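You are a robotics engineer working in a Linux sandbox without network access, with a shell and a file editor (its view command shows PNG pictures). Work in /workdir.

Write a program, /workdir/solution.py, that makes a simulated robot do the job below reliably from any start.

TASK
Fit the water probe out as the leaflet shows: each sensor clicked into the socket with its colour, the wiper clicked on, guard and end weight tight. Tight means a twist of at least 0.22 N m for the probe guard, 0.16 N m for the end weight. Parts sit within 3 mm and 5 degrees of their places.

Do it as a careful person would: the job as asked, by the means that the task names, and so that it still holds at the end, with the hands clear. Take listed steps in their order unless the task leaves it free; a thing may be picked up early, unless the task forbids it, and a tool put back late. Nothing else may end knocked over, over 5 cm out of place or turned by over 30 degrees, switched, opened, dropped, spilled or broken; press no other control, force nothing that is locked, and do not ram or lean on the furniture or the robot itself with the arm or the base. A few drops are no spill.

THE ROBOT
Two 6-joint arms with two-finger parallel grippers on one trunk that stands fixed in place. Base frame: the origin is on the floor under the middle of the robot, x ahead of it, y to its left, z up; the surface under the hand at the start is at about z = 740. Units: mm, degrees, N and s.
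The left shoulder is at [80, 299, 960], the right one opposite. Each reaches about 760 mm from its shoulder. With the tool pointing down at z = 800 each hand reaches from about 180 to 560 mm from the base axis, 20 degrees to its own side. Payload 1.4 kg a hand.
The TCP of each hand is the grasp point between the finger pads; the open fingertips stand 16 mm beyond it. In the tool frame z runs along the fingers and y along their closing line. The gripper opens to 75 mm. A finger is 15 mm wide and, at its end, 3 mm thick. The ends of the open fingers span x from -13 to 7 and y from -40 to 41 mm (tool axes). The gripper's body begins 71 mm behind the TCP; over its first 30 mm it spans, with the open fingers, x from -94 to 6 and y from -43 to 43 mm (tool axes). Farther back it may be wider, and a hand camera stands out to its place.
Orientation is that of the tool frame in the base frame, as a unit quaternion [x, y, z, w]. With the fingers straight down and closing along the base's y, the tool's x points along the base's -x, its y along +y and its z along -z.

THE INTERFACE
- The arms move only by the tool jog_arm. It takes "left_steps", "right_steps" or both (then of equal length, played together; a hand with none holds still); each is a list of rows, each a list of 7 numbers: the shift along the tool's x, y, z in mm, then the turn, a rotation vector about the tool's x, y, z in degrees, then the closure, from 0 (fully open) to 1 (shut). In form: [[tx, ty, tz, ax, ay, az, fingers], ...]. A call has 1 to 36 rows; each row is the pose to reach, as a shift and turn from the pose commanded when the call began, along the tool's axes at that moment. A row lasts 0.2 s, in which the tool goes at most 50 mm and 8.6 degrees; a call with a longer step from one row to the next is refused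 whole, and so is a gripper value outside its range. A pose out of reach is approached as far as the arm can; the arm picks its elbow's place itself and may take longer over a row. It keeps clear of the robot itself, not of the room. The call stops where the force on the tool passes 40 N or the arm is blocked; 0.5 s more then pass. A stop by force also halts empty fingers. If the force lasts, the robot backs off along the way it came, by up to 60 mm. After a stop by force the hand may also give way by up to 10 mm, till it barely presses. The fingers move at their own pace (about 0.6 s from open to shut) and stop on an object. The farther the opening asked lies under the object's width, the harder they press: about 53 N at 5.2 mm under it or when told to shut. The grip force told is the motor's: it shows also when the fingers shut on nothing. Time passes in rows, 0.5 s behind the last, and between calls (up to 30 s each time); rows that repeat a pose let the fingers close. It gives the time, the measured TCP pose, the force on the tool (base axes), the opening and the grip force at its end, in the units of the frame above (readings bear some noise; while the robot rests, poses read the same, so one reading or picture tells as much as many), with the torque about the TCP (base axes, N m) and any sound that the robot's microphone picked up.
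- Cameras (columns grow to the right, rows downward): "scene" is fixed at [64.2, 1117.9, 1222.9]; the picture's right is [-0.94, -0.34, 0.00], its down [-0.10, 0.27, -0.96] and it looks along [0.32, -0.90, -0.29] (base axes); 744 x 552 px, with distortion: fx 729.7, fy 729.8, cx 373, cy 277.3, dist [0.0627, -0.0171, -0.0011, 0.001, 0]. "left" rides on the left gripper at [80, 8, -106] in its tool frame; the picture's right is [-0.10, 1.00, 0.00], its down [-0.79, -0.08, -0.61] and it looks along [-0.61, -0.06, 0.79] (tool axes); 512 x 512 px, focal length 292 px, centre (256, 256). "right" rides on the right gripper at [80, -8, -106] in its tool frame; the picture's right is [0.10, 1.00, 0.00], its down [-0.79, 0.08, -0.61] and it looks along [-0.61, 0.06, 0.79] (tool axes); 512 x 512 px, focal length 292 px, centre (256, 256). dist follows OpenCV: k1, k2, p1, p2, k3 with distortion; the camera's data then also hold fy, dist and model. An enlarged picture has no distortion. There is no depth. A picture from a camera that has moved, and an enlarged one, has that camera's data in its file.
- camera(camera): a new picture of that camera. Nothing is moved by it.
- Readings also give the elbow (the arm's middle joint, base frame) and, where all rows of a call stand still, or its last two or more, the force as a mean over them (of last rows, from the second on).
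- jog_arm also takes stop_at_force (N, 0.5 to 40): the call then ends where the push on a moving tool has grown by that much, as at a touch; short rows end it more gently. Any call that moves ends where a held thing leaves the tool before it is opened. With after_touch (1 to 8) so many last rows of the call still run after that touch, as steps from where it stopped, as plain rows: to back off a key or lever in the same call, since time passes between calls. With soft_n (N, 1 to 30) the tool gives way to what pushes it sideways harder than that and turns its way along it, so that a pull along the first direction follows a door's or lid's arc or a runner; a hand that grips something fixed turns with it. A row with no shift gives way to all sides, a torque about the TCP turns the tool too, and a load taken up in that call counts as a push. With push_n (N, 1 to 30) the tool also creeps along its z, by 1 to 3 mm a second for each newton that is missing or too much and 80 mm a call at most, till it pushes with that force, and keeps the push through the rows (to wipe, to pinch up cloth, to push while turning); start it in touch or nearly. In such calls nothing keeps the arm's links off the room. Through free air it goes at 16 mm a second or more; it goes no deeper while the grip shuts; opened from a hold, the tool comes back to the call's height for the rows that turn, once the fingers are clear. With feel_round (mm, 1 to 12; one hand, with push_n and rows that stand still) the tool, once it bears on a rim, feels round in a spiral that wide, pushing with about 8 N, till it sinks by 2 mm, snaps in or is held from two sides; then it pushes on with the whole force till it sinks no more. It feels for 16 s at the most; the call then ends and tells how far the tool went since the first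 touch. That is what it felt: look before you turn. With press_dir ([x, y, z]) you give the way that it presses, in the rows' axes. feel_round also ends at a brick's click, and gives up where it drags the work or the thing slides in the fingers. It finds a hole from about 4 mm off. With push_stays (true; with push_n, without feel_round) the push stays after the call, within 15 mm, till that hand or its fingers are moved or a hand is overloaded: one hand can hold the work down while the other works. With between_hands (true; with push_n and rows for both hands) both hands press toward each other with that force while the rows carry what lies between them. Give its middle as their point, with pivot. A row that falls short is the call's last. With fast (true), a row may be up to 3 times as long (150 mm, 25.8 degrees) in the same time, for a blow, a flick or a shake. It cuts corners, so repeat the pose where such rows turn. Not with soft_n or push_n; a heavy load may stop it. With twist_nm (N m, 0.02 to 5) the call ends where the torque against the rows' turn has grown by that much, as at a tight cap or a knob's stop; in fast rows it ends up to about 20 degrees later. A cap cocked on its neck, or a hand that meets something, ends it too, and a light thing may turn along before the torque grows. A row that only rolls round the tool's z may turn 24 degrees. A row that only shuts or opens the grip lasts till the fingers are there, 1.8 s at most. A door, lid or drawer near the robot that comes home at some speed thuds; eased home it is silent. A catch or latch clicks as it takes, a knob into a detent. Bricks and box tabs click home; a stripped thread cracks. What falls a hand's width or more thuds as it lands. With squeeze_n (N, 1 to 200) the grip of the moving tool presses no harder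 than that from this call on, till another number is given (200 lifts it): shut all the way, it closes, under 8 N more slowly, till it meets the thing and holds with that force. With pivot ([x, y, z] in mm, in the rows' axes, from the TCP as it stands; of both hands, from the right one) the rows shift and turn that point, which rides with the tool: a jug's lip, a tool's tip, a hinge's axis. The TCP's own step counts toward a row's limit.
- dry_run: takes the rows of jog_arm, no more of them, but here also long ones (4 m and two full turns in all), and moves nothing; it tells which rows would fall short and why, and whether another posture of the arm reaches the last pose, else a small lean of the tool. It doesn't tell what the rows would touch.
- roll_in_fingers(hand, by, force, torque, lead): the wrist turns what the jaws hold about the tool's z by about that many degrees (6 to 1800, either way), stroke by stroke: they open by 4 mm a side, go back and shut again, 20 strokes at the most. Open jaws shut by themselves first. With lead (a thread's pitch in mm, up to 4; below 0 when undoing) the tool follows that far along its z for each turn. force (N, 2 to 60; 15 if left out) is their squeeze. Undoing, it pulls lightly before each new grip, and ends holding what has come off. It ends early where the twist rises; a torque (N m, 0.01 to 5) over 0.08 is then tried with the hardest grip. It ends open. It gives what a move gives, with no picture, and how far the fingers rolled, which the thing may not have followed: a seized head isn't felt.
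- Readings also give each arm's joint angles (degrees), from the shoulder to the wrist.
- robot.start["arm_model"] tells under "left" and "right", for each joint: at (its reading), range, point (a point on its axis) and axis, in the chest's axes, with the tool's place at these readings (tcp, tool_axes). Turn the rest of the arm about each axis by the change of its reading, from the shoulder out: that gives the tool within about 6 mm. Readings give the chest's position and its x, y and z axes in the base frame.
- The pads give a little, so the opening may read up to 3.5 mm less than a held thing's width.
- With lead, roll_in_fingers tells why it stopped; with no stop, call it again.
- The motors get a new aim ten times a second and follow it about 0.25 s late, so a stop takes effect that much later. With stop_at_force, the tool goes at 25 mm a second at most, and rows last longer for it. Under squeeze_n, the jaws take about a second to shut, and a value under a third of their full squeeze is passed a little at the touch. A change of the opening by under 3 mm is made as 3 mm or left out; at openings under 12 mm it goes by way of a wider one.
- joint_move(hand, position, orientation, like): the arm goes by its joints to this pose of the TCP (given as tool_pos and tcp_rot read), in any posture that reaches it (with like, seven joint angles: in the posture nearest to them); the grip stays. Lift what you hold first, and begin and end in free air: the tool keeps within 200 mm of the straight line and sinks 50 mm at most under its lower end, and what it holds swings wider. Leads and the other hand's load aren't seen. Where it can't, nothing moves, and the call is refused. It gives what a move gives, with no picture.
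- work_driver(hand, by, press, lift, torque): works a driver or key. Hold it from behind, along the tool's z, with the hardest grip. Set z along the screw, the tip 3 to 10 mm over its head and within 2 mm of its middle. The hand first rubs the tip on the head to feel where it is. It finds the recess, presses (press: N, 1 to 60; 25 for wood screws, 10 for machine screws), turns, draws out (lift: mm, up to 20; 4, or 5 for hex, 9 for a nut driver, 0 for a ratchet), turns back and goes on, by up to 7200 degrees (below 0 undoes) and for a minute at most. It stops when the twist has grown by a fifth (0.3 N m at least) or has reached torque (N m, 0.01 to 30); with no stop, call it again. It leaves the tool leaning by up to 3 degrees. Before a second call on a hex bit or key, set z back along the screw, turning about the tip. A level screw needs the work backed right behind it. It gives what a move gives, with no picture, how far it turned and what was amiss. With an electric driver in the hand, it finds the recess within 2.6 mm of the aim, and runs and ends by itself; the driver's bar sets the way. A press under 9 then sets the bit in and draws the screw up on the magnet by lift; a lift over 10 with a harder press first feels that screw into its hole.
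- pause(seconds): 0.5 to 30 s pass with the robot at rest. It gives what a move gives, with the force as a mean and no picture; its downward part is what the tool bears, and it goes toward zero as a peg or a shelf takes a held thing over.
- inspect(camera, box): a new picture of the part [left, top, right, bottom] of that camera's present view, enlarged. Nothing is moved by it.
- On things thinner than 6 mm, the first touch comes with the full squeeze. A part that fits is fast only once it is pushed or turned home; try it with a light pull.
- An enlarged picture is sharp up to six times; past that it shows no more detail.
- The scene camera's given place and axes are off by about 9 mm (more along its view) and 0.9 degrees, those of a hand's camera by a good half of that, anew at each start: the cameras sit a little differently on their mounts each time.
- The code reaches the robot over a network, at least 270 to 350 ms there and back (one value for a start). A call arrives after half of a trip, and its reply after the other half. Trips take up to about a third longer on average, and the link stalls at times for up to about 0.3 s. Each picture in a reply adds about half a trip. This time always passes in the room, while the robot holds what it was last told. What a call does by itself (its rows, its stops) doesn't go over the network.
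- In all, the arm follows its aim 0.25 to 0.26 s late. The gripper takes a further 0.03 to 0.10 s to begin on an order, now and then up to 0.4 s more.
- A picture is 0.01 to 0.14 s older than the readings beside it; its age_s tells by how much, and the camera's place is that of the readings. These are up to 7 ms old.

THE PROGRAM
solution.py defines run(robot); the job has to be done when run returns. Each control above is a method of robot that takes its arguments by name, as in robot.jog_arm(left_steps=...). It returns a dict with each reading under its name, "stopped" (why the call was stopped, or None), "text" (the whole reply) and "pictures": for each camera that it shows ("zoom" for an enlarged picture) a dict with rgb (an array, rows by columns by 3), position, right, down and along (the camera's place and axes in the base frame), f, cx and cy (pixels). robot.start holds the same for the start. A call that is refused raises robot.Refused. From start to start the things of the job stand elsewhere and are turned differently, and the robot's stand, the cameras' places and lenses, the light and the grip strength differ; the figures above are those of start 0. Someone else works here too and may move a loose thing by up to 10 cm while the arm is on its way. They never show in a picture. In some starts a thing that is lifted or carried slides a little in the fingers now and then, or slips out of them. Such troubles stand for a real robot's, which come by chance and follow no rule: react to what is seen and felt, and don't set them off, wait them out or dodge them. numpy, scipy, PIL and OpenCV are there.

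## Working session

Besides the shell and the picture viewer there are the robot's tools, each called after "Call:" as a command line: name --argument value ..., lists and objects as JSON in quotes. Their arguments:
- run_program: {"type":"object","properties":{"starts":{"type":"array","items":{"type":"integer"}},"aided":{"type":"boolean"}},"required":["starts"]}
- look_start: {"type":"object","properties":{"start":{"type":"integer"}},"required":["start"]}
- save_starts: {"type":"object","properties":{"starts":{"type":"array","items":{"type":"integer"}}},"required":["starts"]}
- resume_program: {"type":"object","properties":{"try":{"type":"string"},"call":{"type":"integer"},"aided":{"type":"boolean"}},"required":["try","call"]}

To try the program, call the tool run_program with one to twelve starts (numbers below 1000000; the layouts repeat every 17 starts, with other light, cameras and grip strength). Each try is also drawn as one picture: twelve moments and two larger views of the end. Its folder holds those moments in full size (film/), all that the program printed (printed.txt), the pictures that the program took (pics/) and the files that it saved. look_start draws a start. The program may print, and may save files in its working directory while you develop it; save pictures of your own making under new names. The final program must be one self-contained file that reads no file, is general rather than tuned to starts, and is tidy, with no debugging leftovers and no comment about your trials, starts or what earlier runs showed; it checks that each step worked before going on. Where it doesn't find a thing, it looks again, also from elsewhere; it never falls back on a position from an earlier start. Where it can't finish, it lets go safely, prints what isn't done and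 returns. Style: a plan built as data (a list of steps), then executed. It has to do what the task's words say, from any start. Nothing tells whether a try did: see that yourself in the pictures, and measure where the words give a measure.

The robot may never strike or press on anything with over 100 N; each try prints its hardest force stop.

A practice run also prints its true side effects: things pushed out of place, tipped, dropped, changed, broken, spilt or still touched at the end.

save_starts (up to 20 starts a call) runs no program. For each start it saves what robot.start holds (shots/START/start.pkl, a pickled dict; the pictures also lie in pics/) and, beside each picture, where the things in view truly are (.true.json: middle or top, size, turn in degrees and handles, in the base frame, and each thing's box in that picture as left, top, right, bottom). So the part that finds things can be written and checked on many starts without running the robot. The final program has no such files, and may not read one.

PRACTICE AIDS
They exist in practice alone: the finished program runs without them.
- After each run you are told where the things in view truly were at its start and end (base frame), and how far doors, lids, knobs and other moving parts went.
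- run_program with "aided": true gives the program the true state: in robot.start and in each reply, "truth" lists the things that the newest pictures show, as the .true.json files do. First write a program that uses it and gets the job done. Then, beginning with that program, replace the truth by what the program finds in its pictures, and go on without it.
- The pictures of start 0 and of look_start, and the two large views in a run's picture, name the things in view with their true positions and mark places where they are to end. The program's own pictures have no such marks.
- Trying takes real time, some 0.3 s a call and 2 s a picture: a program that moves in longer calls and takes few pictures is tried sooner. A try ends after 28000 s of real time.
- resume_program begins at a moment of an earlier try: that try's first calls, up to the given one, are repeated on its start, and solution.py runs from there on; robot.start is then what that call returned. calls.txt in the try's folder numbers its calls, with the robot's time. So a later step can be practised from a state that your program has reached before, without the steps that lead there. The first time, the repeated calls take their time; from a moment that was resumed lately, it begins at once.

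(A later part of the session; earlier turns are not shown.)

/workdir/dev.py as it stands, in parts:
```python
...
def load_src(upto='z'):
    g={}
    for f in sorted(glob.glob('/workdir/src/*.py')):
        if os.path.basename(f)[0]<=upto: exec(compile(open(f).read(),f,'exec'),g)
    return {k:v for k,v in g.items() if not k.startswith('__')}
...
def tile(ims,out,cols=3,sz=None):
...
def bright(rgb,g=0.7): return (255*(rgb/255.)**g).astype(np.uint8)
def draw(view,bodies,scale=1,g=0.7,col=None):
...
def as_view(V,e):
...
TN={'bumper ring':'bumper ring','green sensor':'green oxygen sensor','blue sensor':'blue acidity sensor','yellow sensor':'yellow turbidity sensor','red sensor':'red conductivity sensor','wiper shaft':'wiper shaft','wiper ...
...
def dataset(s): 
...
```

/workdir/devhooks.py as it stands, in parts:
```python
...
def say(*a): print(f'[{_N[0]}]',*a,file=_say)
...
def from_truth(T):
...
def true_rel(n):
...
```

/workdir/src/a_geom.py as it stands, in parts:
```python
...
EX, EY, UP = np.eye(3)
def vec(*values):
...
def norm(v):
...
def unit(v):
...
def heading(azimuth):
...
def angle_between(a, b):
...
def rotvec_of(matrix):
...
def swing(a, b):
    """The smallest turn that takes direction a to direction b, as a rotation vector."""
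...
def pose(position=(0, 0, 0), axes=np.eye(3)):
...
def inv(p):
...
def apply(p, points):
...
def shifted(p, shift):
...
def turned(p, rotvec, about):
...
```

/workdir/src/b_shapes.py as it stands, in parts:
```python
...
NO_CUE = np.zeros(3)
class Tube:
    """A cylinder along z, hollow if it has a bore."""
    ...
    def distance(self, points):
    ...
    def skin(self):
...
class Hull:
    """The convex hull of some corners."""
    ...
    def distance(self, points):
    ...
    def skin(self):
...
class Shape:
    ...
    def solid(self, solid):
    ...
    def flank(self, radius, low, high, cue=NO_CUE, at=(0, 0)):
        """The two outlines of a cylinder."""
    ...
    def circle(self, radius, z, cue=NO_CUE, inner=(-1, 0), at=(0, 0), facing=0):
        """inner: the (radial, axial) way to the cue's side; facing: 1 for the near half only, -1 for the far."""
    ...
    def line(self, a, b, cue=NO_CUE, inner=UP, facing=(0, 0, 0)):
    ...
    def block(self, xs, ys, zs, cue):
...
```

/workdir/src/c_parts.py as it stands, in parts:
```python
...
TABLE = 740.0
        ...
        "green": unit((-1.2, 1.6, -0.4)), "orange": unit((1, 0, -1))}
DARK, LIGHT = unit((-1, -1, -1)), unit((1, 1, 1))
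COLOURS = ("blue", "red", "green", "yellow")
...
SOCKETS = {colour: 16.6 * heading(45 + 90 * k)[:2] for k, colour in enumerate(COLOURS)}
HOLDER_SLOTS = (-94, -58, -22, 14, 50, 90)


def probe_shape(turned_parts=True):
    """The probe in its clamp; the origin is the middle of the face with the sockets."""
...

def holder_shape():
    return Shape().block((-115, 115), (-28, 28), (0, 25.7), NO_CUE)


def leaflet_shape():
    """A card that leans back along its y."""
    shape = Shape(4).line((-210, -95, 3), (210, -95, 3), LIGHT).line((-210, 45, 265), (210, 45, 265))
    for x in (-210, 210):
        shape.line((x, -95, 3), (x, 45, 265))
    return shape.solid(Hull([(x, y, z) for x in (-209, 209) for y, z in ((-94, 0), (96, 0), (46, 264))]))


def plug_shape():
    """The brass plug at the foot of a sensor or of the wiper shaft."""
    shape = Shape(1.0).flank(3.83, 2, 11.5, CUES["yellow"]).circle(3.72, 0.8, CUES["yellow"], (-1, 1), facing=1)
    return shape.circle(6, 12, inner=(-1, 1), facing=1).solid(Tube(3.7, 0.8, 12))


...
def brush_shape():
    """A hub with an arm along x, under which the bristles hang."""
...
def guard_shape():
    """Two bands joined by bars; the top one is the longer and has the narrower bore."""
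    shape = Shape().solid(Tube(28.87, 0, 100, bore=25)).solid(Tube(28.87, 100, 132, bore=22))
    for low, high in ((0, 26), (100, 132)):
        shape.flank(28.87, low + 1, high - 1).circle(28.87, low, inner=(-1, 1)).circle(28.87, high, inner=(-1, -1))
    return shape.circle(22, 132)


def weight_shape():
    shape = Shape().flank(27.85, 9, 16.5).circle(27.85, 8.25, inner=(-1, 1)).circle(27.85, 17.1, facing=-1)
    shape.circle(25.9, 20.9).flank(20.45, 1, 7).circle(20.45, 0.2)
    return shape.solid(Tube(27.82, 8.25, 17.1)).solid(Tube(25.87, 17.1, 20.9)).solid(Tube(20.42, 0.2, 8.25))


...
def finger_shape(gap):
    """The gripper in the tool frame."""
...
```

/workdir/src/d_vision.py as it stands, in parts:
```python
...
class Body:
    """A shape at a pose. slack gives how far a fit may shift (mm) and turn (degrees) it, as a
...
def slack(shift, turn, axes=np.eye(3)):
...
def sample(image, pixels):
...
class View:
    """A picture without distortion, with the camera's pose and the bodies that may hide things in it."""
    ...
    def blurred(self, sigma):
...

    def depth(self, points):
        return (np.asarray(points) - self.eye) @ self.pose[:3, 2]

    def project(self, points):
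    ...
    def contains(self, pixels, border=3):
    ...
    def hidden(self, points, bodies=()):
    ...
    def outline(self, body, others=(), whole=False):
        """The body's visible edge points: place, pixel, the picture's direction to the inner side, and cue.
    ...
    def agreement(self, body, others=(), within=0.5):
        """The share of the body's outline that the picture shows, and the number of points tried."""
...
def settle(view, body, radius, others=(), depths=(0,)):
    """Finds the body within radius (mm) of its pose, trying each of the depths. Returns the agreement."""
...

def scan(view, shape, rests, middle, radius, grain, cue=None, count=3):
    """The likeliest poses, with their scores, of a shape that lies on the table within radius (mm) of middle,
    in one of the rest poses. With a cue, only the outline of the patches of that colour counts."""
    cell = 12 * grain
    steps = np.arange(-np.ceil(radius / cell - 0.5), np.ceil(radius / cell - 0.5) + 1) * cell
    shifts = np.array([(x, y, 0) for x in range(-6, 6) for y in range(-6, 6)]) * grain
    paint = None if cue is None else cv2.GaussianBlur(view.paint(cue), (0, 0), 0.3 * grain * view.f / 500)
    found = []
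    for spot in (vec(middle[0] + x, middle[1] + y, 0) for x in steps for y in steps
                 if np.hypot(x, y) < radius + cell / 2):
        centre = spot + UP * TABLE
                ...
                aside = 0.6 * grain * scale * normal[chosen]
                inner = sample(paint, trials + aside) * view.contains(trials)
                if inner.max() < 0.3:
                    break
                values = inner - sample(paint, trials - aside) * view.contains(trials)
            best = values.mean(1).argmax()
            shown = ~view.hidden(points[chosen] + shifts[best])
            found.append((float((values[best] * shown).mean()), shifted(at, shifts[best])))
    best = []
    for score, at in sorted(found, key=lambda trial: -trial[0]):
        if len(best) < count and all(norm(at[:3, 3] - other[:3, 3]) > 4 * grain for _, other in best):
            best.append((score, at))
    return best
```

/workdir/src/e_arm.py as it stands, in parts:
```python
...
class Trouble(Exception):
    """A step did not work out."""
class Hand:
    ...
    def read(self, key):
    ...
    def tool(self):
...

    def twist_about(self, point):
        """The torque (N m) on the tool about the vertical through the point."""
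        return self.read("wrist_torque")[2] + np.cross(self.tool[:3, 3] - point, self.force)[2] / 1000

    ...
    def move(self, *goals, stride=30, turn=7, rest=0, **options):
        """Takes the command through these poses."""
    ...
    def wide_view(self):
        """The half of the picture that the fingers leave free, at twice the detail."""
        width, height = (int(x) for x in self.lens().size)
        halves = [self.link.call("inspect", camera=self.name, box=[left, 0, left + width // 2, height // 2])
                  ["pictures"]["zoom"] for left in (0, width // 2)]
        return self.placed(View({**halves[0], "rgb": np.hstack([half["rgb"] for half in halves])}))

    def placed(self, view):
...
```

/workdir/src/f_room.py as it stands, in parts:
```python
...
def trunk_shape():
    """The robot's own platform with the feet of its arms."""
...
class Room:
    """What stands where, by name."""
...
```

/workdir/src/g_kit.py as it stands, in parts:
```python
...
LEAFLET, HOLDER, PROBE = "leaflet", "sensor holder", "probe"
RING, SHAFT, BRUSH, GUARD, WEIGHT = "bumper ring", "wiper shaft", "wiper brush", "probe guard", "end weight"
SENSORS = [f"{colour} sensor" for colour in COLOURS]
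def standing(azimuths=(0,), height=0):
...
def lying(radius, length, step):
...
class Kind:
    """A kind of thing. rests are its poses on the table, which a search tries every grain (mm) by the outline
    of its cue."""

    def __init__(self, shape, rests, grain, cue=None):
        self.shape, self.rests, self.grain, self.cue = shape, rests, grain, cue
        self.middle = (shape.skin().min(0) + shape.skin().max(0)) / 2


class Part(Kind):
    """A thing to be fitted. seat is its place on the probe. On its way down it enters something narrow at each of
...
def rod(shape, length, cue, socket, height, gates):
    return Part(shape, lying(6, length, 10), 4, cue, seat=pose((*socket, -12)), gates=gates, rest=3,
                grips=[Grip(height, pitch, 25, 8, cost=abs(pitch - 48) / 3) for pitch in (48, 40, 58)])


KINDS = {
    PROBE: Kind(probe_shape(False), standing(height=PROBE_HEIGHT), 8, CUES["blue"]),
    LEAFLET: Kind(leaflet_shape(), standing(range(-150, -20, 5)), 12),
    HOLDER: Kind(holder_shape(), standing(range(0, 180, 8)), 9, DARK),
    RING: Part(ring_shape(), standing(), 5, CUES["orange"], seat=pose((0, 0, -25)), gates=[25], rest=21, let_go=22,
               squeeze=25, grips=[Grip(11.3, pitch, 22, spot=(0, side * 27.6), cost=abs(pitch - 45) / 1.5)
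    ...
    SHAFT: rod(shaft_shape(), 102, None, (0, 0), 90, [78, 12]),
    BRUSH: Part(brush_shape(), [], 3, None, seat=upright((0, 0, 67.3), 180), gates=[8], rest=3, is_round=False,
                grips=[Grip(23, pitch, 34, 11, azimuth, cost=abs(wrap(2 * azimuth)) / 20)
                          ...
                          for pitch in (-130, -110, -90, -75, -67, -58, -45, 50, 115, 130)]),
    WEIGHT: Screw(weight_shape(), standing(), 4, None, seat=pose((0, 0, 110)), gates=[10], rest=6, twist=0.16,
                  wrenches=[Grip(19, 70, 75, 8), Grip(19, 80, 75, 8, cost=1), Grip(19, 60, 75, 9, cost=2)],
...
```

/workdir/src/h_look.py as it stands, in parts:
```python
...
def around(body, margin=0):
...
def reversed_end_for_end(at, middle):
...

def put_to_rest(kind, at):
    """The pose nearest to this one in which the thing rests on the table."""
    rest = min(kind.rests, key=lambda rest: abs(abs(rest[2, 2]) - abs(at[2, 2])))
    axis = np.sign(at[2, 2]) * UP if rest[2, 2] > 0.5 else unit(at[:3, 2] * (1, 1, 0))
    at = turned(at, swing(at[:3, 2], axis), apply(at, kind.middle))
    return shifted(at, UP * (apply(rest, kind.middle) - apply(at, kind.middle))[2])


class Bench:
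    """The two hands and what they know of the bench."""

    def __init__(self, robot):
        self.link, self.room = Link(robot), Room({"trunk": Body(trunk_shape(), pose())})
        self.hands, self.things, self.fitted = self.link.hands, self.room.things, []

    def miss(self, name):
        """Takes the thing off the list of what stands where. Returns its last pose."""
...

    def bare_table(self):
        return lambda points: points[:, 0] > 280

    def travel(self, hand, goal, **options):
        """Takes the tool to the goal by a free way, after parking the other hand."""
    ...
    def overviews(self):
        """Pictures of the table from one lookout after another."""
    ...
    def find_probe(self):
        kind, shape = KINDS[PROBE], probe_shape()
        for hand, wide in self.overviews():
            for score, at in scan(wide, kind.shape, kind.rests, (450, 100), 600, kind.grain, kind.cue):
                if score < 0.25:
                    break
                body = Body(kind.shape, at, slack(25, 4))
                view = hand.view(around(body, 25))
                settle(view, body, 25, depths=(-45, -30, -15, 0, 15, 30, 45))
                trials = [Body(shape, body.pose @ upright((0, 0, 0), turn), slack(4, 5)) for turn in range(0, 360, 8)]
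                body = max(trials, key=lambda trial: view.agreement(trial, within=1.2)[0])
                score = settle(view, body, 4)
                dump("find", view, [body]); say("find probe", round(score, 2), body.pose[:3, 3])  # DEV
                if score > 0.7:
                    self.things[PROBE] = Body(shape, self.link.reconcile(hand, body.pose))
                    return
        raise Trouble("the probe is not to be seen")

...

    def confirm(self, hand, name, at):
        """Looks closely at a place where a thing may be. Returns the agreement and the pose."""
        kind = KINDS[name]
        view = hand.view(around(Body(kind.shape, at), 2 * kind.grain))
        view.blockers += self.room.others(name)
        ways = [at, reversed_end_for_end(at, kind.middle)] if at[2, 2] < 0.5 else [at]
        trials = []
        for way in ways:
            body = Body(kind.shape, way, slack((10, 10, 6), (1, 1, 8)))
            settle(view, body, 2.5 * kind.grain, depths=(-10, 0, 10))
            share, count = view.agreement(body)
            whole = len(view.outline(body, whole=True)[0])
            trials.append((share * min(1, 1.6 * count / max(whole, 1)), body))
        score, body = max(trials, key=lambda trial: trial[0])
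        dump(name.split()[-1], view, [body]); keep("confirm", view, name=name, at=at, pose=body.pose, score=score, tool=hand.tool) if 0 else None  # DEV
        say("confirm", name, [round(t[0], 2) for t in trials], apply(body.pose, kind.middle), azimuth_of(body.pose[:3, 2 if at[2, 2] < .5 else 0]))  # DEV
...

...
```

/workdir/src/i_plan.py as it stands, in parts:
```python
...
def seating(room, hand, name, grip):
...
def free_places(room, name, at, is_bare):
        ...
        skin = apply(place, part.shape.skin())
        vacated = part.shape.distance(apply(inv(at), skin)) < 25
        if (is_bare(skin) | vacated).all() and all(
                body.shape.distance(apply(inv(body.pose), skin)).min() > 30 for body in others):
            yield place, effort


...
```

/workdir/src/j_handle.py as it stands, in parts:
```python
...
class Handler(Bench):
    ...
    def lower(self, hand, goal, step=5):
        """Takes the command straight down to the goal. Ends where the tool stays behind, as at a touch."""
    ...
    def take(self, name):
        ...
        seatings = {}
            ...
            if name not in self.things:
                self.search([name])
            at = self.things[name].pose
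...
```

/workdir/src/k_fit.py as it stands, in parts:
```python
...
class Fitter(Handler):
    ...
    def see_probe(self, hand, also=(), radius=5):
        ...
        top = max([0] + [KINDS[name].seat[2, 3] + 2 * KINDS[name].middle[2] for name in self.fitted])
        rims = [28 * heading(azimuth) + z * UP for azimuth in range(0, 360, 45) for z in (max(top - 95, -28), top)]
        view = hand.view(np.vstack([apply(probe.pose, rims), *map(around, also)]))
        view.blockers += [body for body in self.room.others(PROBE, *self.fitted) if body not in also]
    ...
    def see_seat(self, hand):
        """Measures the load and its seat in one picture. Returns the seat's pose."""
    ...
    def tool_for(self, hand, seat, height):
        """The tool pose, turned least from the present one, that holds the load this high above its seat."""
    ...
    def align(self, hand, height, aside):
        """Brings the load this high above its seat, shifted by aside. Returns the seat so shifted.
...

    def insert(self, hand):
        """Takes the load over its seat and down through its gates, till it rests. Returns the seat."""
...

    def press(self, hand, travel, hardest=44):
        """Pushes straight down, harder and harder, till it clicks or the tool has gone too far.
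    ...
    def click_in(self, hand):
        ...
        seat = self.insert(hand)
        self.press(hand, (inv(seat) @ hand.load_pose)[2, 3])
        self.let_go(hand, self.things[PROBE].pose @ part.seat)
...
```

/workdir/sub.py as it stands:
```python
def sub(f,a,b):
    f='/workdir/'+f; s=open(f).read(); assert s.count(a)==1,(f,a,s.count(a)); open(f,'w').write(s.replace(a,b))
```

```bash
cd /workdir && python3 - <<'E'
from sub import sub
sub('src/c_parts.py','''    shape = Shape().flank(27.85, 9, 16.5).circle(27.85, 8.25, inner=(-1, 1)).circle(27.85, 17.1, facing=-1)
    shape.circle(25.9, 20.9).flank(20.45, 1, 7).circle(20.45, 0.2)
    return shape.solid(Tube(27.82, 8.25, 17.1)).solid(Tube(25.87, 17.1, 20.9)).solid(Tube(20.42, 0.2, 8.25))
''','''    shape = Shape().flank(27.85, 9, 17).circle(27.85, 8.25, inner=(-1, 1)).circle(27.85, 18.3, facing=-1)
    shape.circle(25.9, 20.9).flank(20.45, 1.5, 7).circle(19.1, 0, inner=(-1, 1))
    return shape.solid(Tube(27.82, 8.25, 18.3)).solid(Tube(25.87, 18.3, 20.9)).solid(Tube(19.07, 0, 8.25))
''')
sub('src/c_parts.py','return shape.circle(22, 132)','return shape.circle(25, 0).circle(22, 132)')
sub('src/k_fit.py','''        rims = [28 * heading(azimuth) + z * UP for azimuth in range(0, 360, 45) for z in (max(top - 95, -28), top)]
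''','''        low = min([max(top - 95, -28)] + [(body.pose - probe.pose)[2, 3] - 40 for body in also])
        rims = [28 * heading(azimuth) + z * UP for azimuth in range(0, 360, 45) for z in (low, top)]
''')
s=open('src/k_fit.py').read()
a=s.index('    def insert(self'); b=s.index('    def press(self')
s=s[:a]+'''    def enter(self, hand, gate, below):
        """Lets the load down through one of its gates, to below if nothing holds it up. Returns the seat."""
        ahead = unit(hand.tool[:3, 2] * (1, 1, 0))
        for aside in (0, 0, 1.5, -1.5):
            seat = self.align(hand, gate + 4, aside * ahead)
            start = hand.tool
            self.lower(hand, self.tool_for(hand, seat, max(below, gate - 12)))
            say("lowered", gate, round(hand.height_over(seat), 1), hand.force, true_rel(hand.load))  # DEV
            if hand.height_over(seat) > gate - 5:
                seat = self.see_seat(hand)
            if hand.height_over(seat) < gate - 1.2:
                if below < gate - 12:
                    self.lower(hand, self.tool_for(hand, seat, below), step=12)
                return seat
            hand.move(start)
        raise Trouble(f"the {hand.load} does not go in")

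    def insert(self, hand):
        """Takes the load over its seat and down through its gates, till it rests. Returns the seat."""
        name, part = hand.load, KINDS[hand.load]
        choice = seating(self.room, hand, name, hand.grip)
        if choice.ease <= 0:
            raise Trouble(f"the {name} cannot be brought to its place")
        seat = self.things[PROBE].pose @ part.seat @ pose((0, 0, part.let_go))
        spin = inv(seat) @ choice.tool @ inv(hand.grip.tool)
        self.travel(hand, seat @ pose((0, 0, part.gates[0] + 20 - part.let_go)) @ spin @ hand.grip.tool)
        for gate, below in zip(part.gates, [gate + 4 for gate in part.gates[1:]] + [part.rest - 1.5]):
            seat = self.enter(hand, gate, below)
        return seat

'''+s[b:]
open('src/k_fit.py','w').write(s)
sub('src/k_fit.py','self.press(hand, (inv(seat) @ hand.load_pose)[2, 3])','self.press(hand, hand.height_over(seat))')
sub('src/e_arm.py','''    def twist_about(self''','''    def height_over(self, seat):
        return (inv(seat) @ self.load_pose)[2, 3]

    def twist_about(self''')
sub('src/g_kit.py','gates=[10], rest=6','gates=[8], rest=6')
sub('src/g_kit.py','gates=gates, rest=3,','gates=gates, rest=1,')
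sub('src/g_kit.py','gates=[8], rest=3, is_round','gates=[7.8], rest=1, is_round')
E
cat > /tmp/v.py <<'E'
import sys; sys.path.insert(0,'/workdir')
from dev import *
globals().update(load_src('l'))
exec(open('/workdir/devhooks.py').read().split("TN={")[1].join(["TN={",""]).split('def note')[0])
s=int(sys.argv[1]); L,T=dataset(s); th=from_truth(T)
print(L[0].keys(), L[0]['probe'][:3,3]); print({n:(t['centre'],t['yaw']) for n,t in T.items() if 'sensor' not in n})
tile([draw(as_view(View,e),[th[LEAFLET],th[GUARD],th[WEIGHT]]) for e in L],'/tmp/o.png',3,520)
E
python3 /tmp/v.py 3
```

```text
dict_keys(['tag', 'n', 'rgb', 'pose', 'f', 'centre', 'tool', 'probe', 'k', 'side']) [505.22 -45.79 850.  ]
{'bumper ring': ([357.0, -27.0, 745.0], -64.0), 'wiper shaft': ([477.0, 117.0, 795.0], -112.0), 'wiper brush': ([460.0, 74.0, 780.0], -112.0), 'probe guard': ([627.0, -101.0, 769.0], 145.0), 'end weight': ([450.0, -197.0, 750.0], -59.0), 'silicone bung': ([470.0, 515.0, 753.0], -90.0), 'filter funnel': ([540.0, 575.0, 779.0], -90.0), 'funnel lid': ([535.0, 455.0, 753.0], -90.0), 'suction flask': ([505.0, 697.0, 795.0], -90.0)}Traceback (most recent call last):
  File "/tmp/v.py", line 7, in <module>
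    tile([draw(as_view(View,e),[th[LEAFLET],th[GUARD],th[WEIGHT]]) for e in L],'/tmp/o.png',3,520)
                                ~~^^^^^^^^^
KeyError: 'leaflet'
```

View /tmp/o.png

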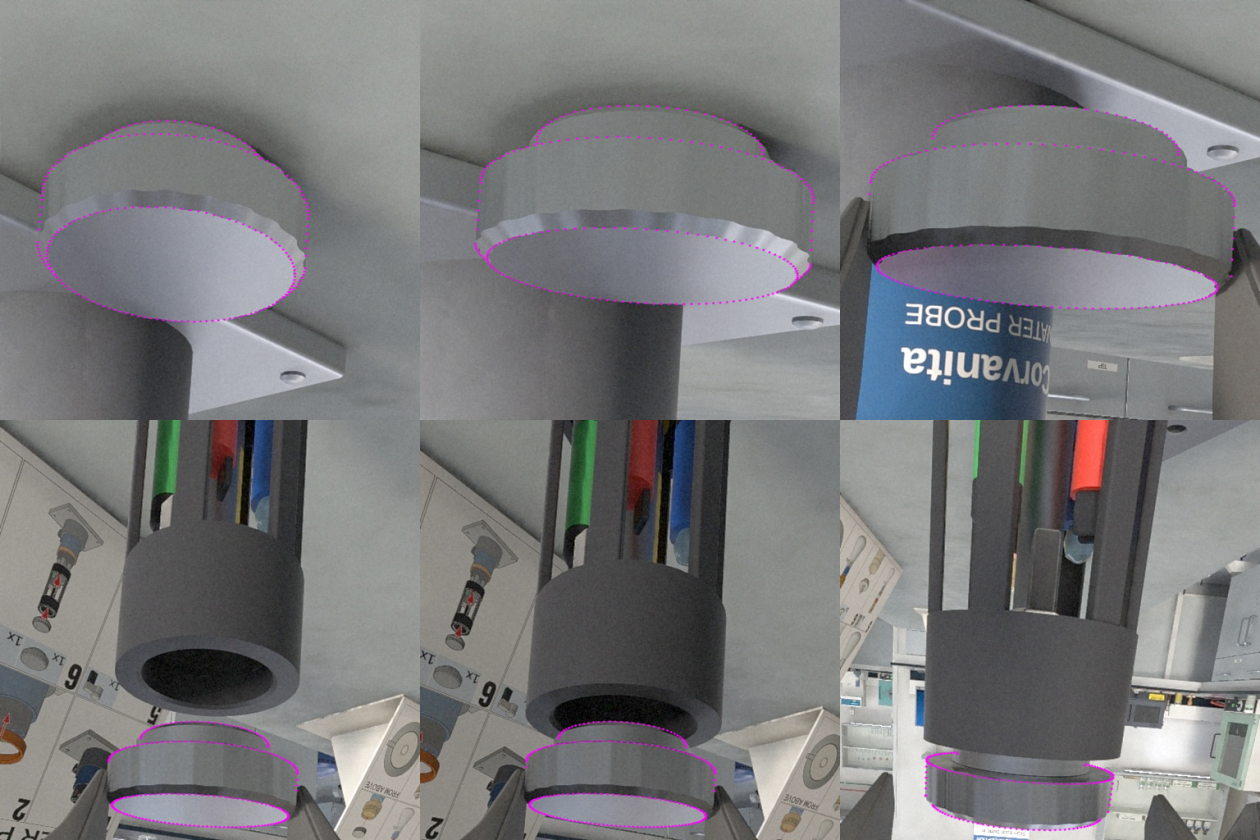

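```bash
cd /workdir && sed -i 's/th\[LEAFLET\],//' /tmp/v.py && python3 /tmp/v.py 3 >/dev/null; python3 - <<'E'
from dev import *
for s in range(17):
    L,T=dataset(s); t=T.get('probe leaflet'); o=[n for n in T if n not in TN.values()]
    print(s,L[0]['probe'][:2,3].round(),t and (t['centre'][:2],t['yaw']),[(n[:6],*map(int,T[n]['centre'][:2])) for n in o][:3])
E
```

```text
0 [516.   6.] None [('funnel', 535, 505), ('silico', 470, 565), ('filter', 540, 625)]
1 [512. -91.] None [('silico', 470, 465), ('filter', 540, 525), ('funnel', 535, 405)]
2 [559.   9.] None [('silico', 520, 565), ('funnel', 585, 505), ('filter', 590, 625)]
3 [505. -46.] None [('silico', 470, 515), ('filter', 540, 575), ('funnel', 535, 455)]
4 [556.  60.] None [('funnel', 585, 555), ('silico', 520, 615)]
5 [510. 105.] None [('silico', 470, 665), ('funnel', 535, 605), ('filter', 540, 725)]
6 [551. -38.] None [('silico', 520, 515), ('funnel', 585, 455), ('filter', 590, 575)]
7 [515.   9.] ([742.0, 85.0], -94.0) [('silico', 470, 565), ('funnel', 535, 505), ('filter', 540, 625)]
8 [501.  10.] ([704.0, 75.0], -84.0) [('silico', 470, 565), ('funnel', 535, 505), ('filter', 540, 625)]
9 [508. 116.] None [('funnel', 535, 605), ('silico', 470, 665)]
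10 [421. 305.] ([700.0, 493.0], -46.0) [('funnel', 92, 665), ('silico', 4, 661)]
11 [559. -42.] None [('silico', 520, 515), ('filter', 590, 575), ('funnel', 585, 455)]
12 [566. -40.] None [('silico', 520, 515), ('funnel', 585, 455), ('filter', 590, 575)]
13 [516.  59.] None [('silico', 470, 615), ('funnel', 535, 555), ('filter', 540, 675)]
14 [428. 367.] ([626.0, 589.0], -34.0) [('funnel', 92, 735), ('silico', 4, 732), ('filter', 11, 824)]
15 [564.  57.] None [('silico', 520, 615), ('funnel', 585, 555)]
16 [560. -42.] None [('silico', 520, 515), ('funnel', 585, 455), ('filter', 590, 575)]
```

View /tmp/o.png

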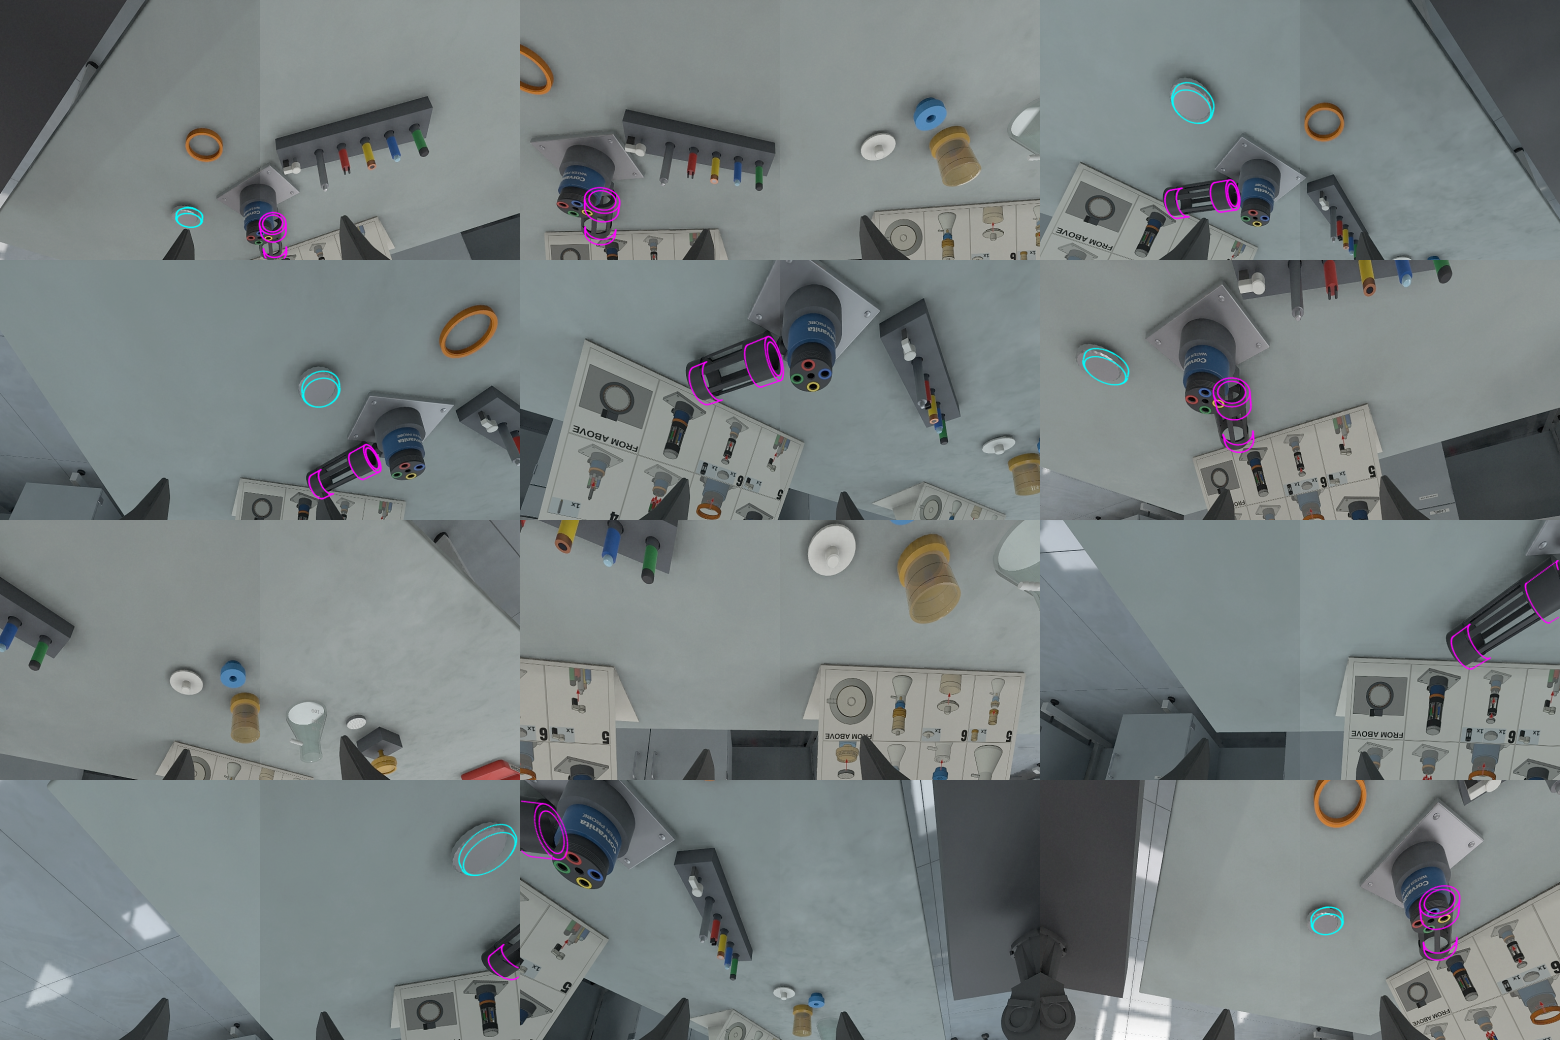

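```bash
cd /workdir && cat > /tmp/v2.py <<'E'
import sys; sys.path.insert(0,'/workdir')
from dev import *
globals().update(load_src('l'))
exec(open('/workdir/devhooks.py').read().split("TN={")[1].join(["TN={",""]).split('def note')[0])
ims=[]
for s,ks in ((8,(4,5)),(7,(4,8))):
    L,T=dataset(s); at=from_truth(T)[LEAFLET].pose
    PT={7:(510,10),8:(510,10)}[s]; at=shifted(at,np.r_[L[0]['probe'][:2,3]-PT,0])
    u=unit(vec(0,140,262)); X,S=np.meshgrid(np.arange(-240,240,.65),np.arange(130,-30,-.65))
    pts=vec(0,-95,3)+X[...,None]*EX+S[...,None]*u
    for k in ks:
        v=as_view(View,L[k]); im=bright(sample(v.rgb,v.project(apply(at,pts))))
        for x in (-210,210): im[::4,int((x+240)/.65)]=(255,0,255)
        im[int(130/.65),::4]=(255,0,255); ims.append(im)
tile(ims,'/tmp/o.png',2)
E
python3 /tmp/v2.py
```

```text
(no output)
```

View /tmp/o.png

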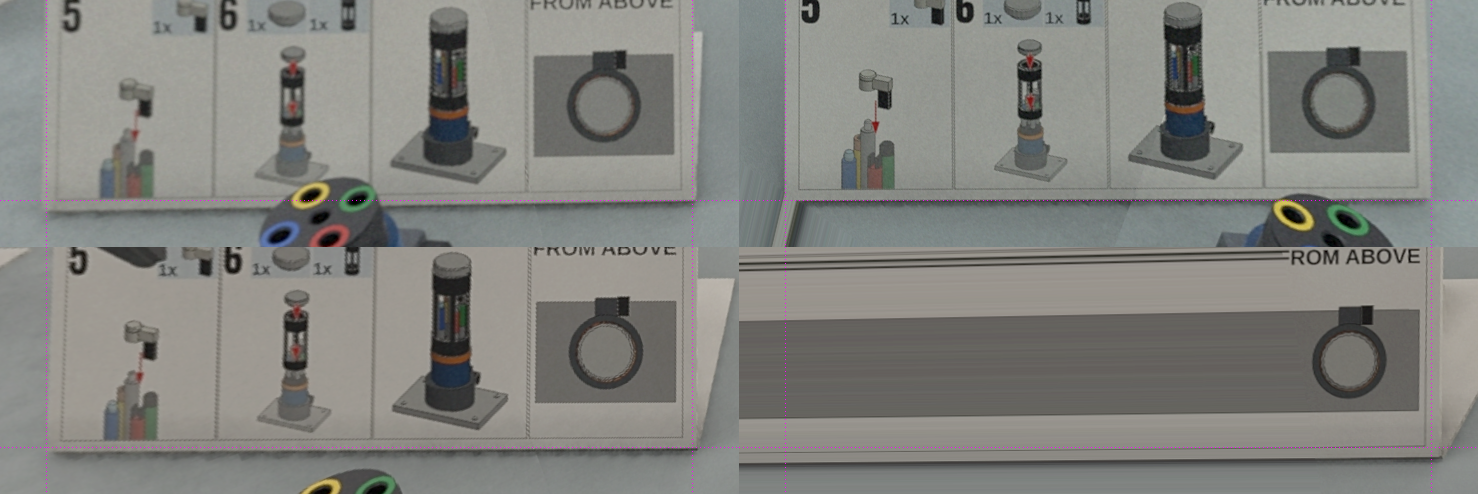

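```bash
cd /workdir && python3 - <<'E'
from sub import sub
s=open('src/c_parts.py').read()
a=s.index('def holder_shape'); b=s.index('def plug_shape')
s=s[:a]+'''def holder_shape():
    return Shape().block((-115, 115), (-28, 28), (0, 25.7), NO_CUE)


def leaflet_shape():
    """A card that leans back along its y: the lower part of its outline, and its grey panel."""
    shape, up = Shape(4), unit((0, 140, 262))
    for (left, right), (low, high), cue in (((-210, 210), (0, 110), NO_CUE), ((105, 196), (31, 96), DARK)):
        a, b, c, d = (vec(x, -95, 3) + rise * up for x, rise in ((left, high), (left, low), (right, low), (right, high)))
        shape.line(a, b, cue, EX).line(b, c, cue, up).line(c, d, cue, -EX)
    shape.line(d, a, DARK, -up)
    return shape.solid(Hull([(x, y, z) for x in (-209, 209) for y, z in ((-95, 0), (96, 0), (46, 264))]))


'''+s[b:]
open('src/c_parts.py','w').write(s)
sub('src/c_parts.py','HOLDER_SLOTS = (-94, -58, -22, 14, 50, 90)\n','')
sub('src/c_parts.py','DARK, LIGHT = unit((-1, -1, -1)), unit((1, 1, 1))','DARK = unit((-1, -1, -1))')
sub('src/d_vision.py','''def scan(view, shape, rests, middle, radius, grain, cue=None, count=3):
    """The likeliest poses, with their scores, of a shape that lies on the table within radius (mm) of middle,
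    in one of the rest poses. With a cue, only the outline of the patches of that colour counts."""''','''def scan(view, shape, rests, middle, radius, grain, cue=None):
    """Poses with their scores, the likeliest first, of a shape that lies on the table within radius (mm) of middle,
    in one of the rest poses. With a cue, only the outline of the patches of that colour counts."""''')
sub('src/d_vision.py','''    best = []
    for score, at in sorted(found, key=lambda trial: -trial[0]):
        if len(best) < count and all(norm(at[:3, 3] - other[:3, 3]) > 4 * grain for _, other in best):
            best.append((score, at))
    return best
''','''    tried = []
    for score, at in sorted(found, key=lambda trial: -trial[0]):
        centre = apply(at, shape.skin().mean(0))
        if all(norm(centre - other) > 4 * grain for other in tried):
            tried.append(centre)
            yield score, at
''')
sub('src/d_vision.py','''    def depth(self, points):''','''    def plain(self, pixels):
        """Whether the picture is even around each pixel, and about as bright as the table."""
        rough = cv2.dilate(abs(self.blurred(1.5) - self.blurred(5)).max(2), np.ones((7, 7)))
        level = sample(self.tone, pixels[None])[0].mean(1) / np.median(self.tone[::4, ::4])
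        return (sample(rough, pixels[None])[0] < 4) & (abs(level - 1) < 0.15)

    def depth(self, points):''')
sub('src/e_arm.py','''        return self.placed(View({**halves[0], "rgb": np.hstack([half["rgb"] for half in halves])}))
''','''        left, right = (half["rgb"].astype(float) for half in halves)
        gain = np.median((left[:, -2:] + 1) / (right[:, :2] + 1), axis=(0, 1))
        return self.placed(View({**halves[0], "rgb": np.hstack([left, right * gain]).clip(0, 255)}))
''')
sub('src/g_kit.py','''    """A kind of thing. rests are its poses on the table, which a search tries every grain (mm) by the outline
    of its cue."""

    def __init__(self, shape, rests, grain, cue=None):
        self.shape, self.rests, self.grain, self.cue = shape, rests, grain, cue
''','''    """A kind of thing. rests are its poses on the table and stowed those in the holder; a search tries them
    every grain (mm), by the outline of its cue."""

    def __init__(self, shape, rests, grain, cue=None, stowed=()):
        self.shape, self.rests, self.grain, self.cue, self.stowed = shape, rests, grain, cue, stowed
''')
sub('src/g_kit.py','lying(6, length, 10), 4, cue, seat','lying(6, length, 10), 4, cue, standing(height=4), seat')
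sub('src/g_kit.py','Part(brush_shape(), [], 3, None, seat','Part(brush_shape(), [], 3, None, standing(range(0, 360, 15), 26), seat')
sub('src/g_kit.py','standing(range(-150, -20, 5)), 12)','standing(range(-140, -20, 4)), 10)')
s=open('src/h_look.py').read()
a=s.index('    def confirm(self')
s=s[:a]+'''    def candidates(self, wide, name, fallen):
        """Places in this picture at which the thing may be. What belongs in the holder is looked for on the table
        only if it may have fallen."""
        kind, others = KINDS[name], self.room.others(HOLDER)
        middle, holder = self.things[PROBE].pose[:3, 3], self.things.get(HOLDER)

        def is_clear(at, bodies):
            return all(body.shape.distance(apply(inv(body.pose) @ at, kind.shape.skin())).min() > -6 for body in bodies)

        def best(rests, middle, radius, is_possible):
            found = scan(wide, kind.shape, rests, middle, radius, kind.grain, kind.cue)
            likely = itertools.takewhile(lambda trial: trial[0] > 0.22, found)
            return itertools.islice((at for _, at in likely if is_possible(at)), 2)

        if holder and kind.stowed:
            yield from best(kind.stowed, holder.pose[:3, 3], 110, lambda at: is_clear(at, others)
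                            and (abs(inv(holder.pose) @ at)[:2, 3] < (105, 9)).all())
        if fallen or not kind.stowed:
            yield from best(kind.rests, middle, 480, lambda at: is_clear(at, self.room.others()))

    def measure(self, view, name, at, radius, tilt):
        """Finds a thing within radius (mm) of this pose; one that lies may point either way.
        Returns the agreement, which counts less where little of it shows, and the pose."""
        kind, trials = KINDS[name], []
        view.blockers += self.room.others(name)
        for way in [at, reversed_end_for_end(at, kind.middle)] if abs(at[2, 2]) < 0.5 else [at]:
            body = Body(kind.shape, way, slack((radius / 2, radius / 2, radius / 3), (tilt, tilt, 8)))
            settle(view, body, radius, depths=(-radius / 2, 0, radius / 2))
            share, count = view.agreement(body)
            trials.append((share * min(1, 2 * count / max(len(view.outline(body, whole=True)[0]), 1)), body.pose))
        return max(trials, key=lambda trial: trial[0])

    def confirm(self, hand, name, at):
        """Looks closely at a place where a thing may be, and notes it if it is there."""
        kind = KINDS[name]
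        view = hand.view(around(Body(kind.shape, at), 2 * kind.grain))
        score, seen = self.measure(view, name, at, 2.5 * kind.grain, 1)
        rise = apply(seen, kind.middle)[2] - apply(at, kind.middle)[2]
        note("confirm", view, [Body(kind.shape, seen)], hand, name, round(score, 2), apply(seen, kind.middle).round(), round(rise), true_rel(name), at=at)  # DEV
        if score > 0.65 and abs(rise) < 12:
            ray = apply(seen, kind.middle) - view.eye
            seen = turned(shifted(seen, -rise * ray / ray[2]), swing(inv(at)[:3, 2] @ seen[:3, :3].T, UP) * (at[2, 2] > 0.5), apply(seen, kind.middle))
            self.things[name] = Body(kind.shape, seen)
        return name in self.things

    def search(self, names, fallen=False):
        """Looks over the table till these things are found."""
        for name in names:
            self.things.pop(name, None)
        for hand, wide in self.overviews():
            for name in (name for name in names if name not in self.things):
                wide.blockers[1:] = self.room.others()
                any(self.confirm(hand, name, at) for at in self.candidates(wide, name, fallen))
            if all(name in self.things for name in names):
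                return

    def bare_table(self):
        """Charts where the table is bare, but for the known things. Returns a test for points over it."""
        spots = np.insert(10.0 * np.indices((90, 160)).reshape(2, -1).T - (0, 800), 2, TABLE, axis=1)
        by_thing = np.any([body.shape.distance(apply(inv(body.pose), spots + 15 * UP)) < 30
                           for body in self.room.others("trunk")], axis=0)
        votes = np.where(by_thing, 99.0, -0.5)
        for _, wide in itertools.islice(self.overviews(), 10):
            pixels = wide.project(spots)
            shown = wide.contains(pixels, 8) & (wide.depth(spots) > 50) & ~wide.hidden(spots, self.room.others())
            votes += shown * np.where(wide.plain(pixels), 1, -1)
        bare = cv2.erode((votes > 0).reshape(90, 160).astype(np.uint8), np.ones((7, 7)), borderValue=0)
        return lambda points: sample(bare, (points[None, :, 1::-1] + (800, 0)) / 10)[0] > 0
'''
s=s.replace('''    def bare_table(self):
        return lambda points: points[:, 0] > 280

''','')
s=s.replace('''            for score, at in scan(wide, kind.shape, kind.rests, (450, 100), 600, kind.grain, kind.cue):
''','''            found = scan(wide, kind.shape, kind.rests, (450, 100), 600, kind.grain, kind.cue)
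            for score, at in itertools.islice(found, 3):
''')
s=s.replace('''            seen = turned(shifted(seen, -rise * ray / ray[2]), swing(inv(at)[:3, 2] @ seen[:3, :3].T, UP) * (at[2, 2] > 0.5), apply(seen, kind.middle))
            self.things[name] = Body(kind.shape, seen)
''','''            self.things[name] = Body(kind.shape, levelled(shifted(seen, -rise * ray / ray[2]), kind.middle))
''')
a=s.index('def put_to_rest'); b=s.index('class Bench')
s=s[:a]+'''def levelled(at, middle):
    """The pose turned about its middle till its axis is upright or level, whichever is nearer."""
    axis = np.sign(at[2, 2]) * UP if abs(at[2, 2]) > 0.7 else unit(at[:3, 2] * (1, 1, 0))
    return turned(at, swing(at[:3, 2], axis), apply(at, middle))


def put_to_rest(kind, at):
    """The pose nearest to this one in which the thing rests on the table."""
    rest = min(kind.rests, key=lambda rest: abs(abs(rest[2, 2]) - abs(at[2, 2])))
    return shifted(levelled(at, kind.middle), UP * (apply(rest, kind.middle) - apply(at, kind.middle))[2])


'''+s[b:]
open('src/h_look.py','w').write(s)
sub('src/i_plan.py','''        vacated = part.shape.distance(apply(inv(at), skin)) < 25
        if (is_bare(skin) | vacated).all() and all(
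                body.shape.distance(apply(inv(body.pose), skin)).min() > 30 for body in others):
''','''        if is_bare(skin).all() and all(body.shape.distance(apply(inv(body.pose), skin)).min() > 30 for body in others):
''')
sub('src/j_handle.py','''        view.blockers += self.room.others(name)
        seen = Body(thing.shape, thing.pose, slack(radius / 2, (1.5, 1.5, radius / 2)))
        score = settle(view, seen, radius, depths=(-radius / 2, 0, radius / 2))
        note("look", view, [seen], hand, name, round(score, 2), seen.pose[:3, 3], (seen.pose - thing.pose)[:3, 3], rotvec_of(seen.pose @ inv(thing.pose)))  # DEV
        if score > 0.55:
            thing.pose = seen.pose
''','''        score, seen = self.measure(view, name, thing.pose, radius, 1.5)
        note("look", view, [Body(thing.shape, seen)], hand, name, round(score, 2), seen[:3, 3], (seen - thing.pose)[:3, 3], rotvec_of(seen @ inv(thing.pose)), true_rel(name))  # DEV
        if score > 0.55:
            thing.pose = seen
''')
sub('src/j_handle.py','self.search([name])','self.search([name], fallen=True)')
E
cat > t_search.py <<'E'
from dev import *
import time
G=load_src('l'); exec('',G)
src=''.join(open(f).read() for f in sorted(glob.glob('/workdir/src/*.py'))); exec(src,globals())
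exec(open('/workdir/devhooks.py').read().split("TN={")[1].join(["TN={",""]).split('def note')[0])
class H:
    name='x'
    def view(s,a): v=copy.copy(s.v); v.blockers=s.v.blockers[:1]; return v
out=[]
def note(tag,view,bodies,hand,name,score,mid,rise,*a,**k):
    t=TH.get(name); e=None if t is None else round(norm(apply(t.pose,KINDS[name].middle)-mid))
    if e is None or e>20 or score<=.65: out.append(f'{name.split()[0][:5]}{"."+name[6:8] if "wiper" in name else ""}@{K}:{score}/{e}')
def true_rel(n): pass
ALL=[LEAFLET,HOLDER,RING,*SENSORS,SHAFT,BRUSH,GUARD,WEIGHT]
charts=[]
for s in map(int,sys.argv[1:] or range(17)):
    L,T=dataset(s); TH=from_truth(T); B=Bench.__new__(Bench); B.room=Room({'trunk':Body(trunk_shape(),pose()),PROBE:Body(probe_shape(),L[0]['probe'])}); B.things=B.room.things
    def ov():
        global K
        for K,e in enumerate(L):
            l,r=np.hsplit(e['rgb'].astype(float),2); g=np.median((l[:,-2:]+1)/(r[:,:2]+1),axis=(0,1)); e=dict(e,rgb=np.hstack([l,r*g]).clip(0,255))
            h=H(); h.v=as_view(View,e); h.v.blockers=[Body(finger_shape(75),e['tool'])]; yield h,h.v
    B.overviews=ov; out.clear(); t0=time.time(); B.search(ALL)
    def err(n):
        if n not in B.things: return 'MISSING'
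        if n not in TH: return '?'
        a,b=B.things[n].pose,TH[n].pose; m=KINDS[n].middle
        return f"{norm(apply(a,m)-apply(b,m)):.0f}"+(f"/{angle_between(a[:3,2],b[:3,2]):.0f}" if n==GUARD else f"/{angle_between(a[:3,0],b[:3,0]):.0f}" if n in(BRUSH,LEAFLET) else '')
    print(s,'views',K+1,f'{time.time()-t0:.0f}s',*[err(n) for n in ALL],'|',*out[:9],flush=True)
    if len(sys.argv)>1:
        f=B.bare_table(); P=np.insert(10.0*np.indices((90,160)).reshape(2,-1).T-(0,800),2,740,axis=1)
        im=np.repeat((f(P).reshape(90,160)*200).astype(np.uint8)[...,None],3,2)
        for b in B.room.others(): im[(b.shape.distance(apply(inv(b.pose),P+15*UP))<5).reshape(90,160)]=(255,0,0)
        charts.append(cv2.resize(im[::-1,::-1],None,fx=2.5,fy=2.5,interpolation=0))
if charts: tile(charts,'/tmp/o.png',3)
E
python3 t_search.py 2>&1 | cut -c1-230
```

```text
0 views 3 27s ? 6 4 6 6 7 6 6 11/0 4/0 211 | leafl@0:0.33/None leafl@0:0.6/None probe@0:0.41/408 probe@0:0.35/514 end@0:0.88/208 leafl@1:0.31/None leafl@1:0.86/None probe@1:0.23/512 probe@1:0.3/431
1 views 12 49s ? 1 3 1 1 1 2 1 8/0 MISSING 421 | leafl@0:1.0/None probe@0:0.22/253 probe@0:0.44/263 end@0:0.85/432 probe@1:0.42/275 probe@2:0.24/370 probe@3:0.15/57 probe@4:0.5/708 probe@4:0.57/533
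2 views 1 17s ? 2 8 2 2 2 1 1 5/0 8/1 280 | leafl@0:0.25/None leafl@0:1.0/None end@0:0.74/286
3 views 2 22s ? 9 9 8 8 8 9 9 7/0 14/1 648 | leafl@0:0.27/None leafl@0:0.2/None end@0:0.83/217 end@0:0.4/22 leafl@1:0.22/None leafl@1:0.89/None end@1:0.67/646
4 views 3 23s ? 5 9 5 6 4 5 5 9/0 8/1 12 | leafl@0:0.38/None leafl@0:0.58/None end@0:0.58/304 end@0:0.53/157 leafl@1:0.19/None leafl@1:0.87/None end@1:0.6/559 end@1:0.45/160 end@2:0.83/323
5 views 1 16s ? 3 6 4 4 3 4 4 4/0 6/0 147 | leafl@0:0.62/None leafl@0:0.74/None end@0:0.7/142
6 views 3 26s ? 9 9 9 9 9 9 10 14/1 9/1 400 | leafl@0:0.67/None leafl@0:0.21/None end@0:0.77/402 leafl@1:0.33/None leafl@1:0.37/None leafl@2:0.78/None
7 views 6 38s 16/1 2 5 1 2 1 2 2 9/1 2/0 89 | leafl@0:0.28/284 probe@0:0.48/57 probe@0:0.53/20 end@0:0.65/76 probe@1:0.38/35 probe@1:0.28/84 probe@2:0.5/11 probe@2:0.24/60 probe@3:0.62/12
8 views 3 25s 20/1 7 7 7 7 6 6 5 10/1 9/0 311 | leafl@0:0.57/296 leafl@0:0.31/370 end@0:0.83/334 end@0:0.46/260 leafl@1:0.36/338 end@1:0.83/339 end@1:0.63/746 end@2:0.81/309
9 views 2 17s ? 5 2 6 6 6 6 4 7/1 2/0 258 | leafl@0:0.93/None end@0:0.84/264 end@0:0.6/254 end@1:0.57/553 end@1:0.86/259
10 views 7 35s 13/1 9 8 11 10 12 9 9 16/0 11/0 411 | leafl@0:0.29/797 leafl@0:0.14/777 senso@0:0.45/365 senso@0:0.51/383 end@0:0.82/415 leafl@1:0.75/24 leafl@1:0.39/44 leafl@2:0.45/152 leafl@2:0.43/209
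11 views 12 50s ? 3 6 3 3 3 2 2 5/0 MISSING 397 | leafl@0:0.69/None probe@0:0.44/239 probe@0:0.34/85 end@0:0.74/398 probe@1:0.28/230 probe@1:0.4/250 probe@2:0.2/63 probe@2:0.2/70 probe@3:0.24/90
12 views 3 27s ? 6 5 6 6 7 5 5 11/1 17/180 100 | leafl@0:0.25/None leafl@0:0.16/None end@0:0.7/104 leafl@1:0.38/None leafl@1:0.12/None leafl@2:0.85/None
13 views 3 23s ? 1 2 1 0 2 0 1 8/1 11/0 297 | leafl@0:0.33/None leafl@0:0.32/None end@0:0.79/319 end@0:0.53/132 leafl@1:0.88/None end@1:0.6/562 end@1:0.78/317 end@2:0.82/300
14 views 7 17s 4/2 0 2 1 1 2 1 1 7/2 1/0 315 | leafl@0:0.4/808 leafl@0:0.16/265 senso@0:0.52/348 senso@0:0.6/268 end@0:0.76/319
15 views 2 25s ? 6 6 5 4 6 5 5 8/0 4/0 225 | leafl@0:0.15/None leafl@0:0.42/None wiper.br@0:0.59/4 wiper.br@0:0.42/94 end@0:0.7/229 leafl@1:0.07/None leafl@1:0.95/None
16 views 3 27s ? 2 5 2 1 2 2 2 8/0 4/1 208 | leafl@0:0.29/None leafl@0:0.16/None end@0:0.72/204 leafl@1:0.17/None leafl@1:0.1/None leafl@2:0.86/None
```

```bash
cd /workdir && cat > /tmp/v3.py <<'E'
import sys; sys.path.insert(0,'/workdir')
from dev import *
globals().update(load_src('l'))
exec(open('/workdir/devhooks.py').read().split("TN={")[1].join(["TN={",""]).split('def note')[0])
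ims=[]
for s in (1,11,7):
    L,T=dataset(s); th=from_truth(T); g=th[GUARD]; n=0
    for k,e in enumerate(L):
        v=as_view(View,e); v.blockers=[Body(finger_shape(75),e['tool']),Body(probe_shape(),e['probe'])]
        vis=len(v.outline(g)[0])/len(v.outline(g,whole=True)[0])
        if vis>.3 and n<6:
            c=v.project(apply(g.pose,(0,0,66))); r=110*v.f/v.depth(apply(g.pose,(0,0,66))); n+=1
            M=np.array([[125/r,0,125-c[0]*125/r],[0,125/r,125-c[1]*125/r]]); im=cv2.warpAffine(bright(v.rgb),M,(250,250)); cv2.putText(im,f'{s}/{k} {vis:.1f}',(3,14),0,.5,(255,255,0)); ims.append(im)
    ims+=[ims[0]*0]*(6-n)
tile(ims,'/tmp/o.png',6)
E
python3 /tmp/v3.py
```

```text
(no output)
```

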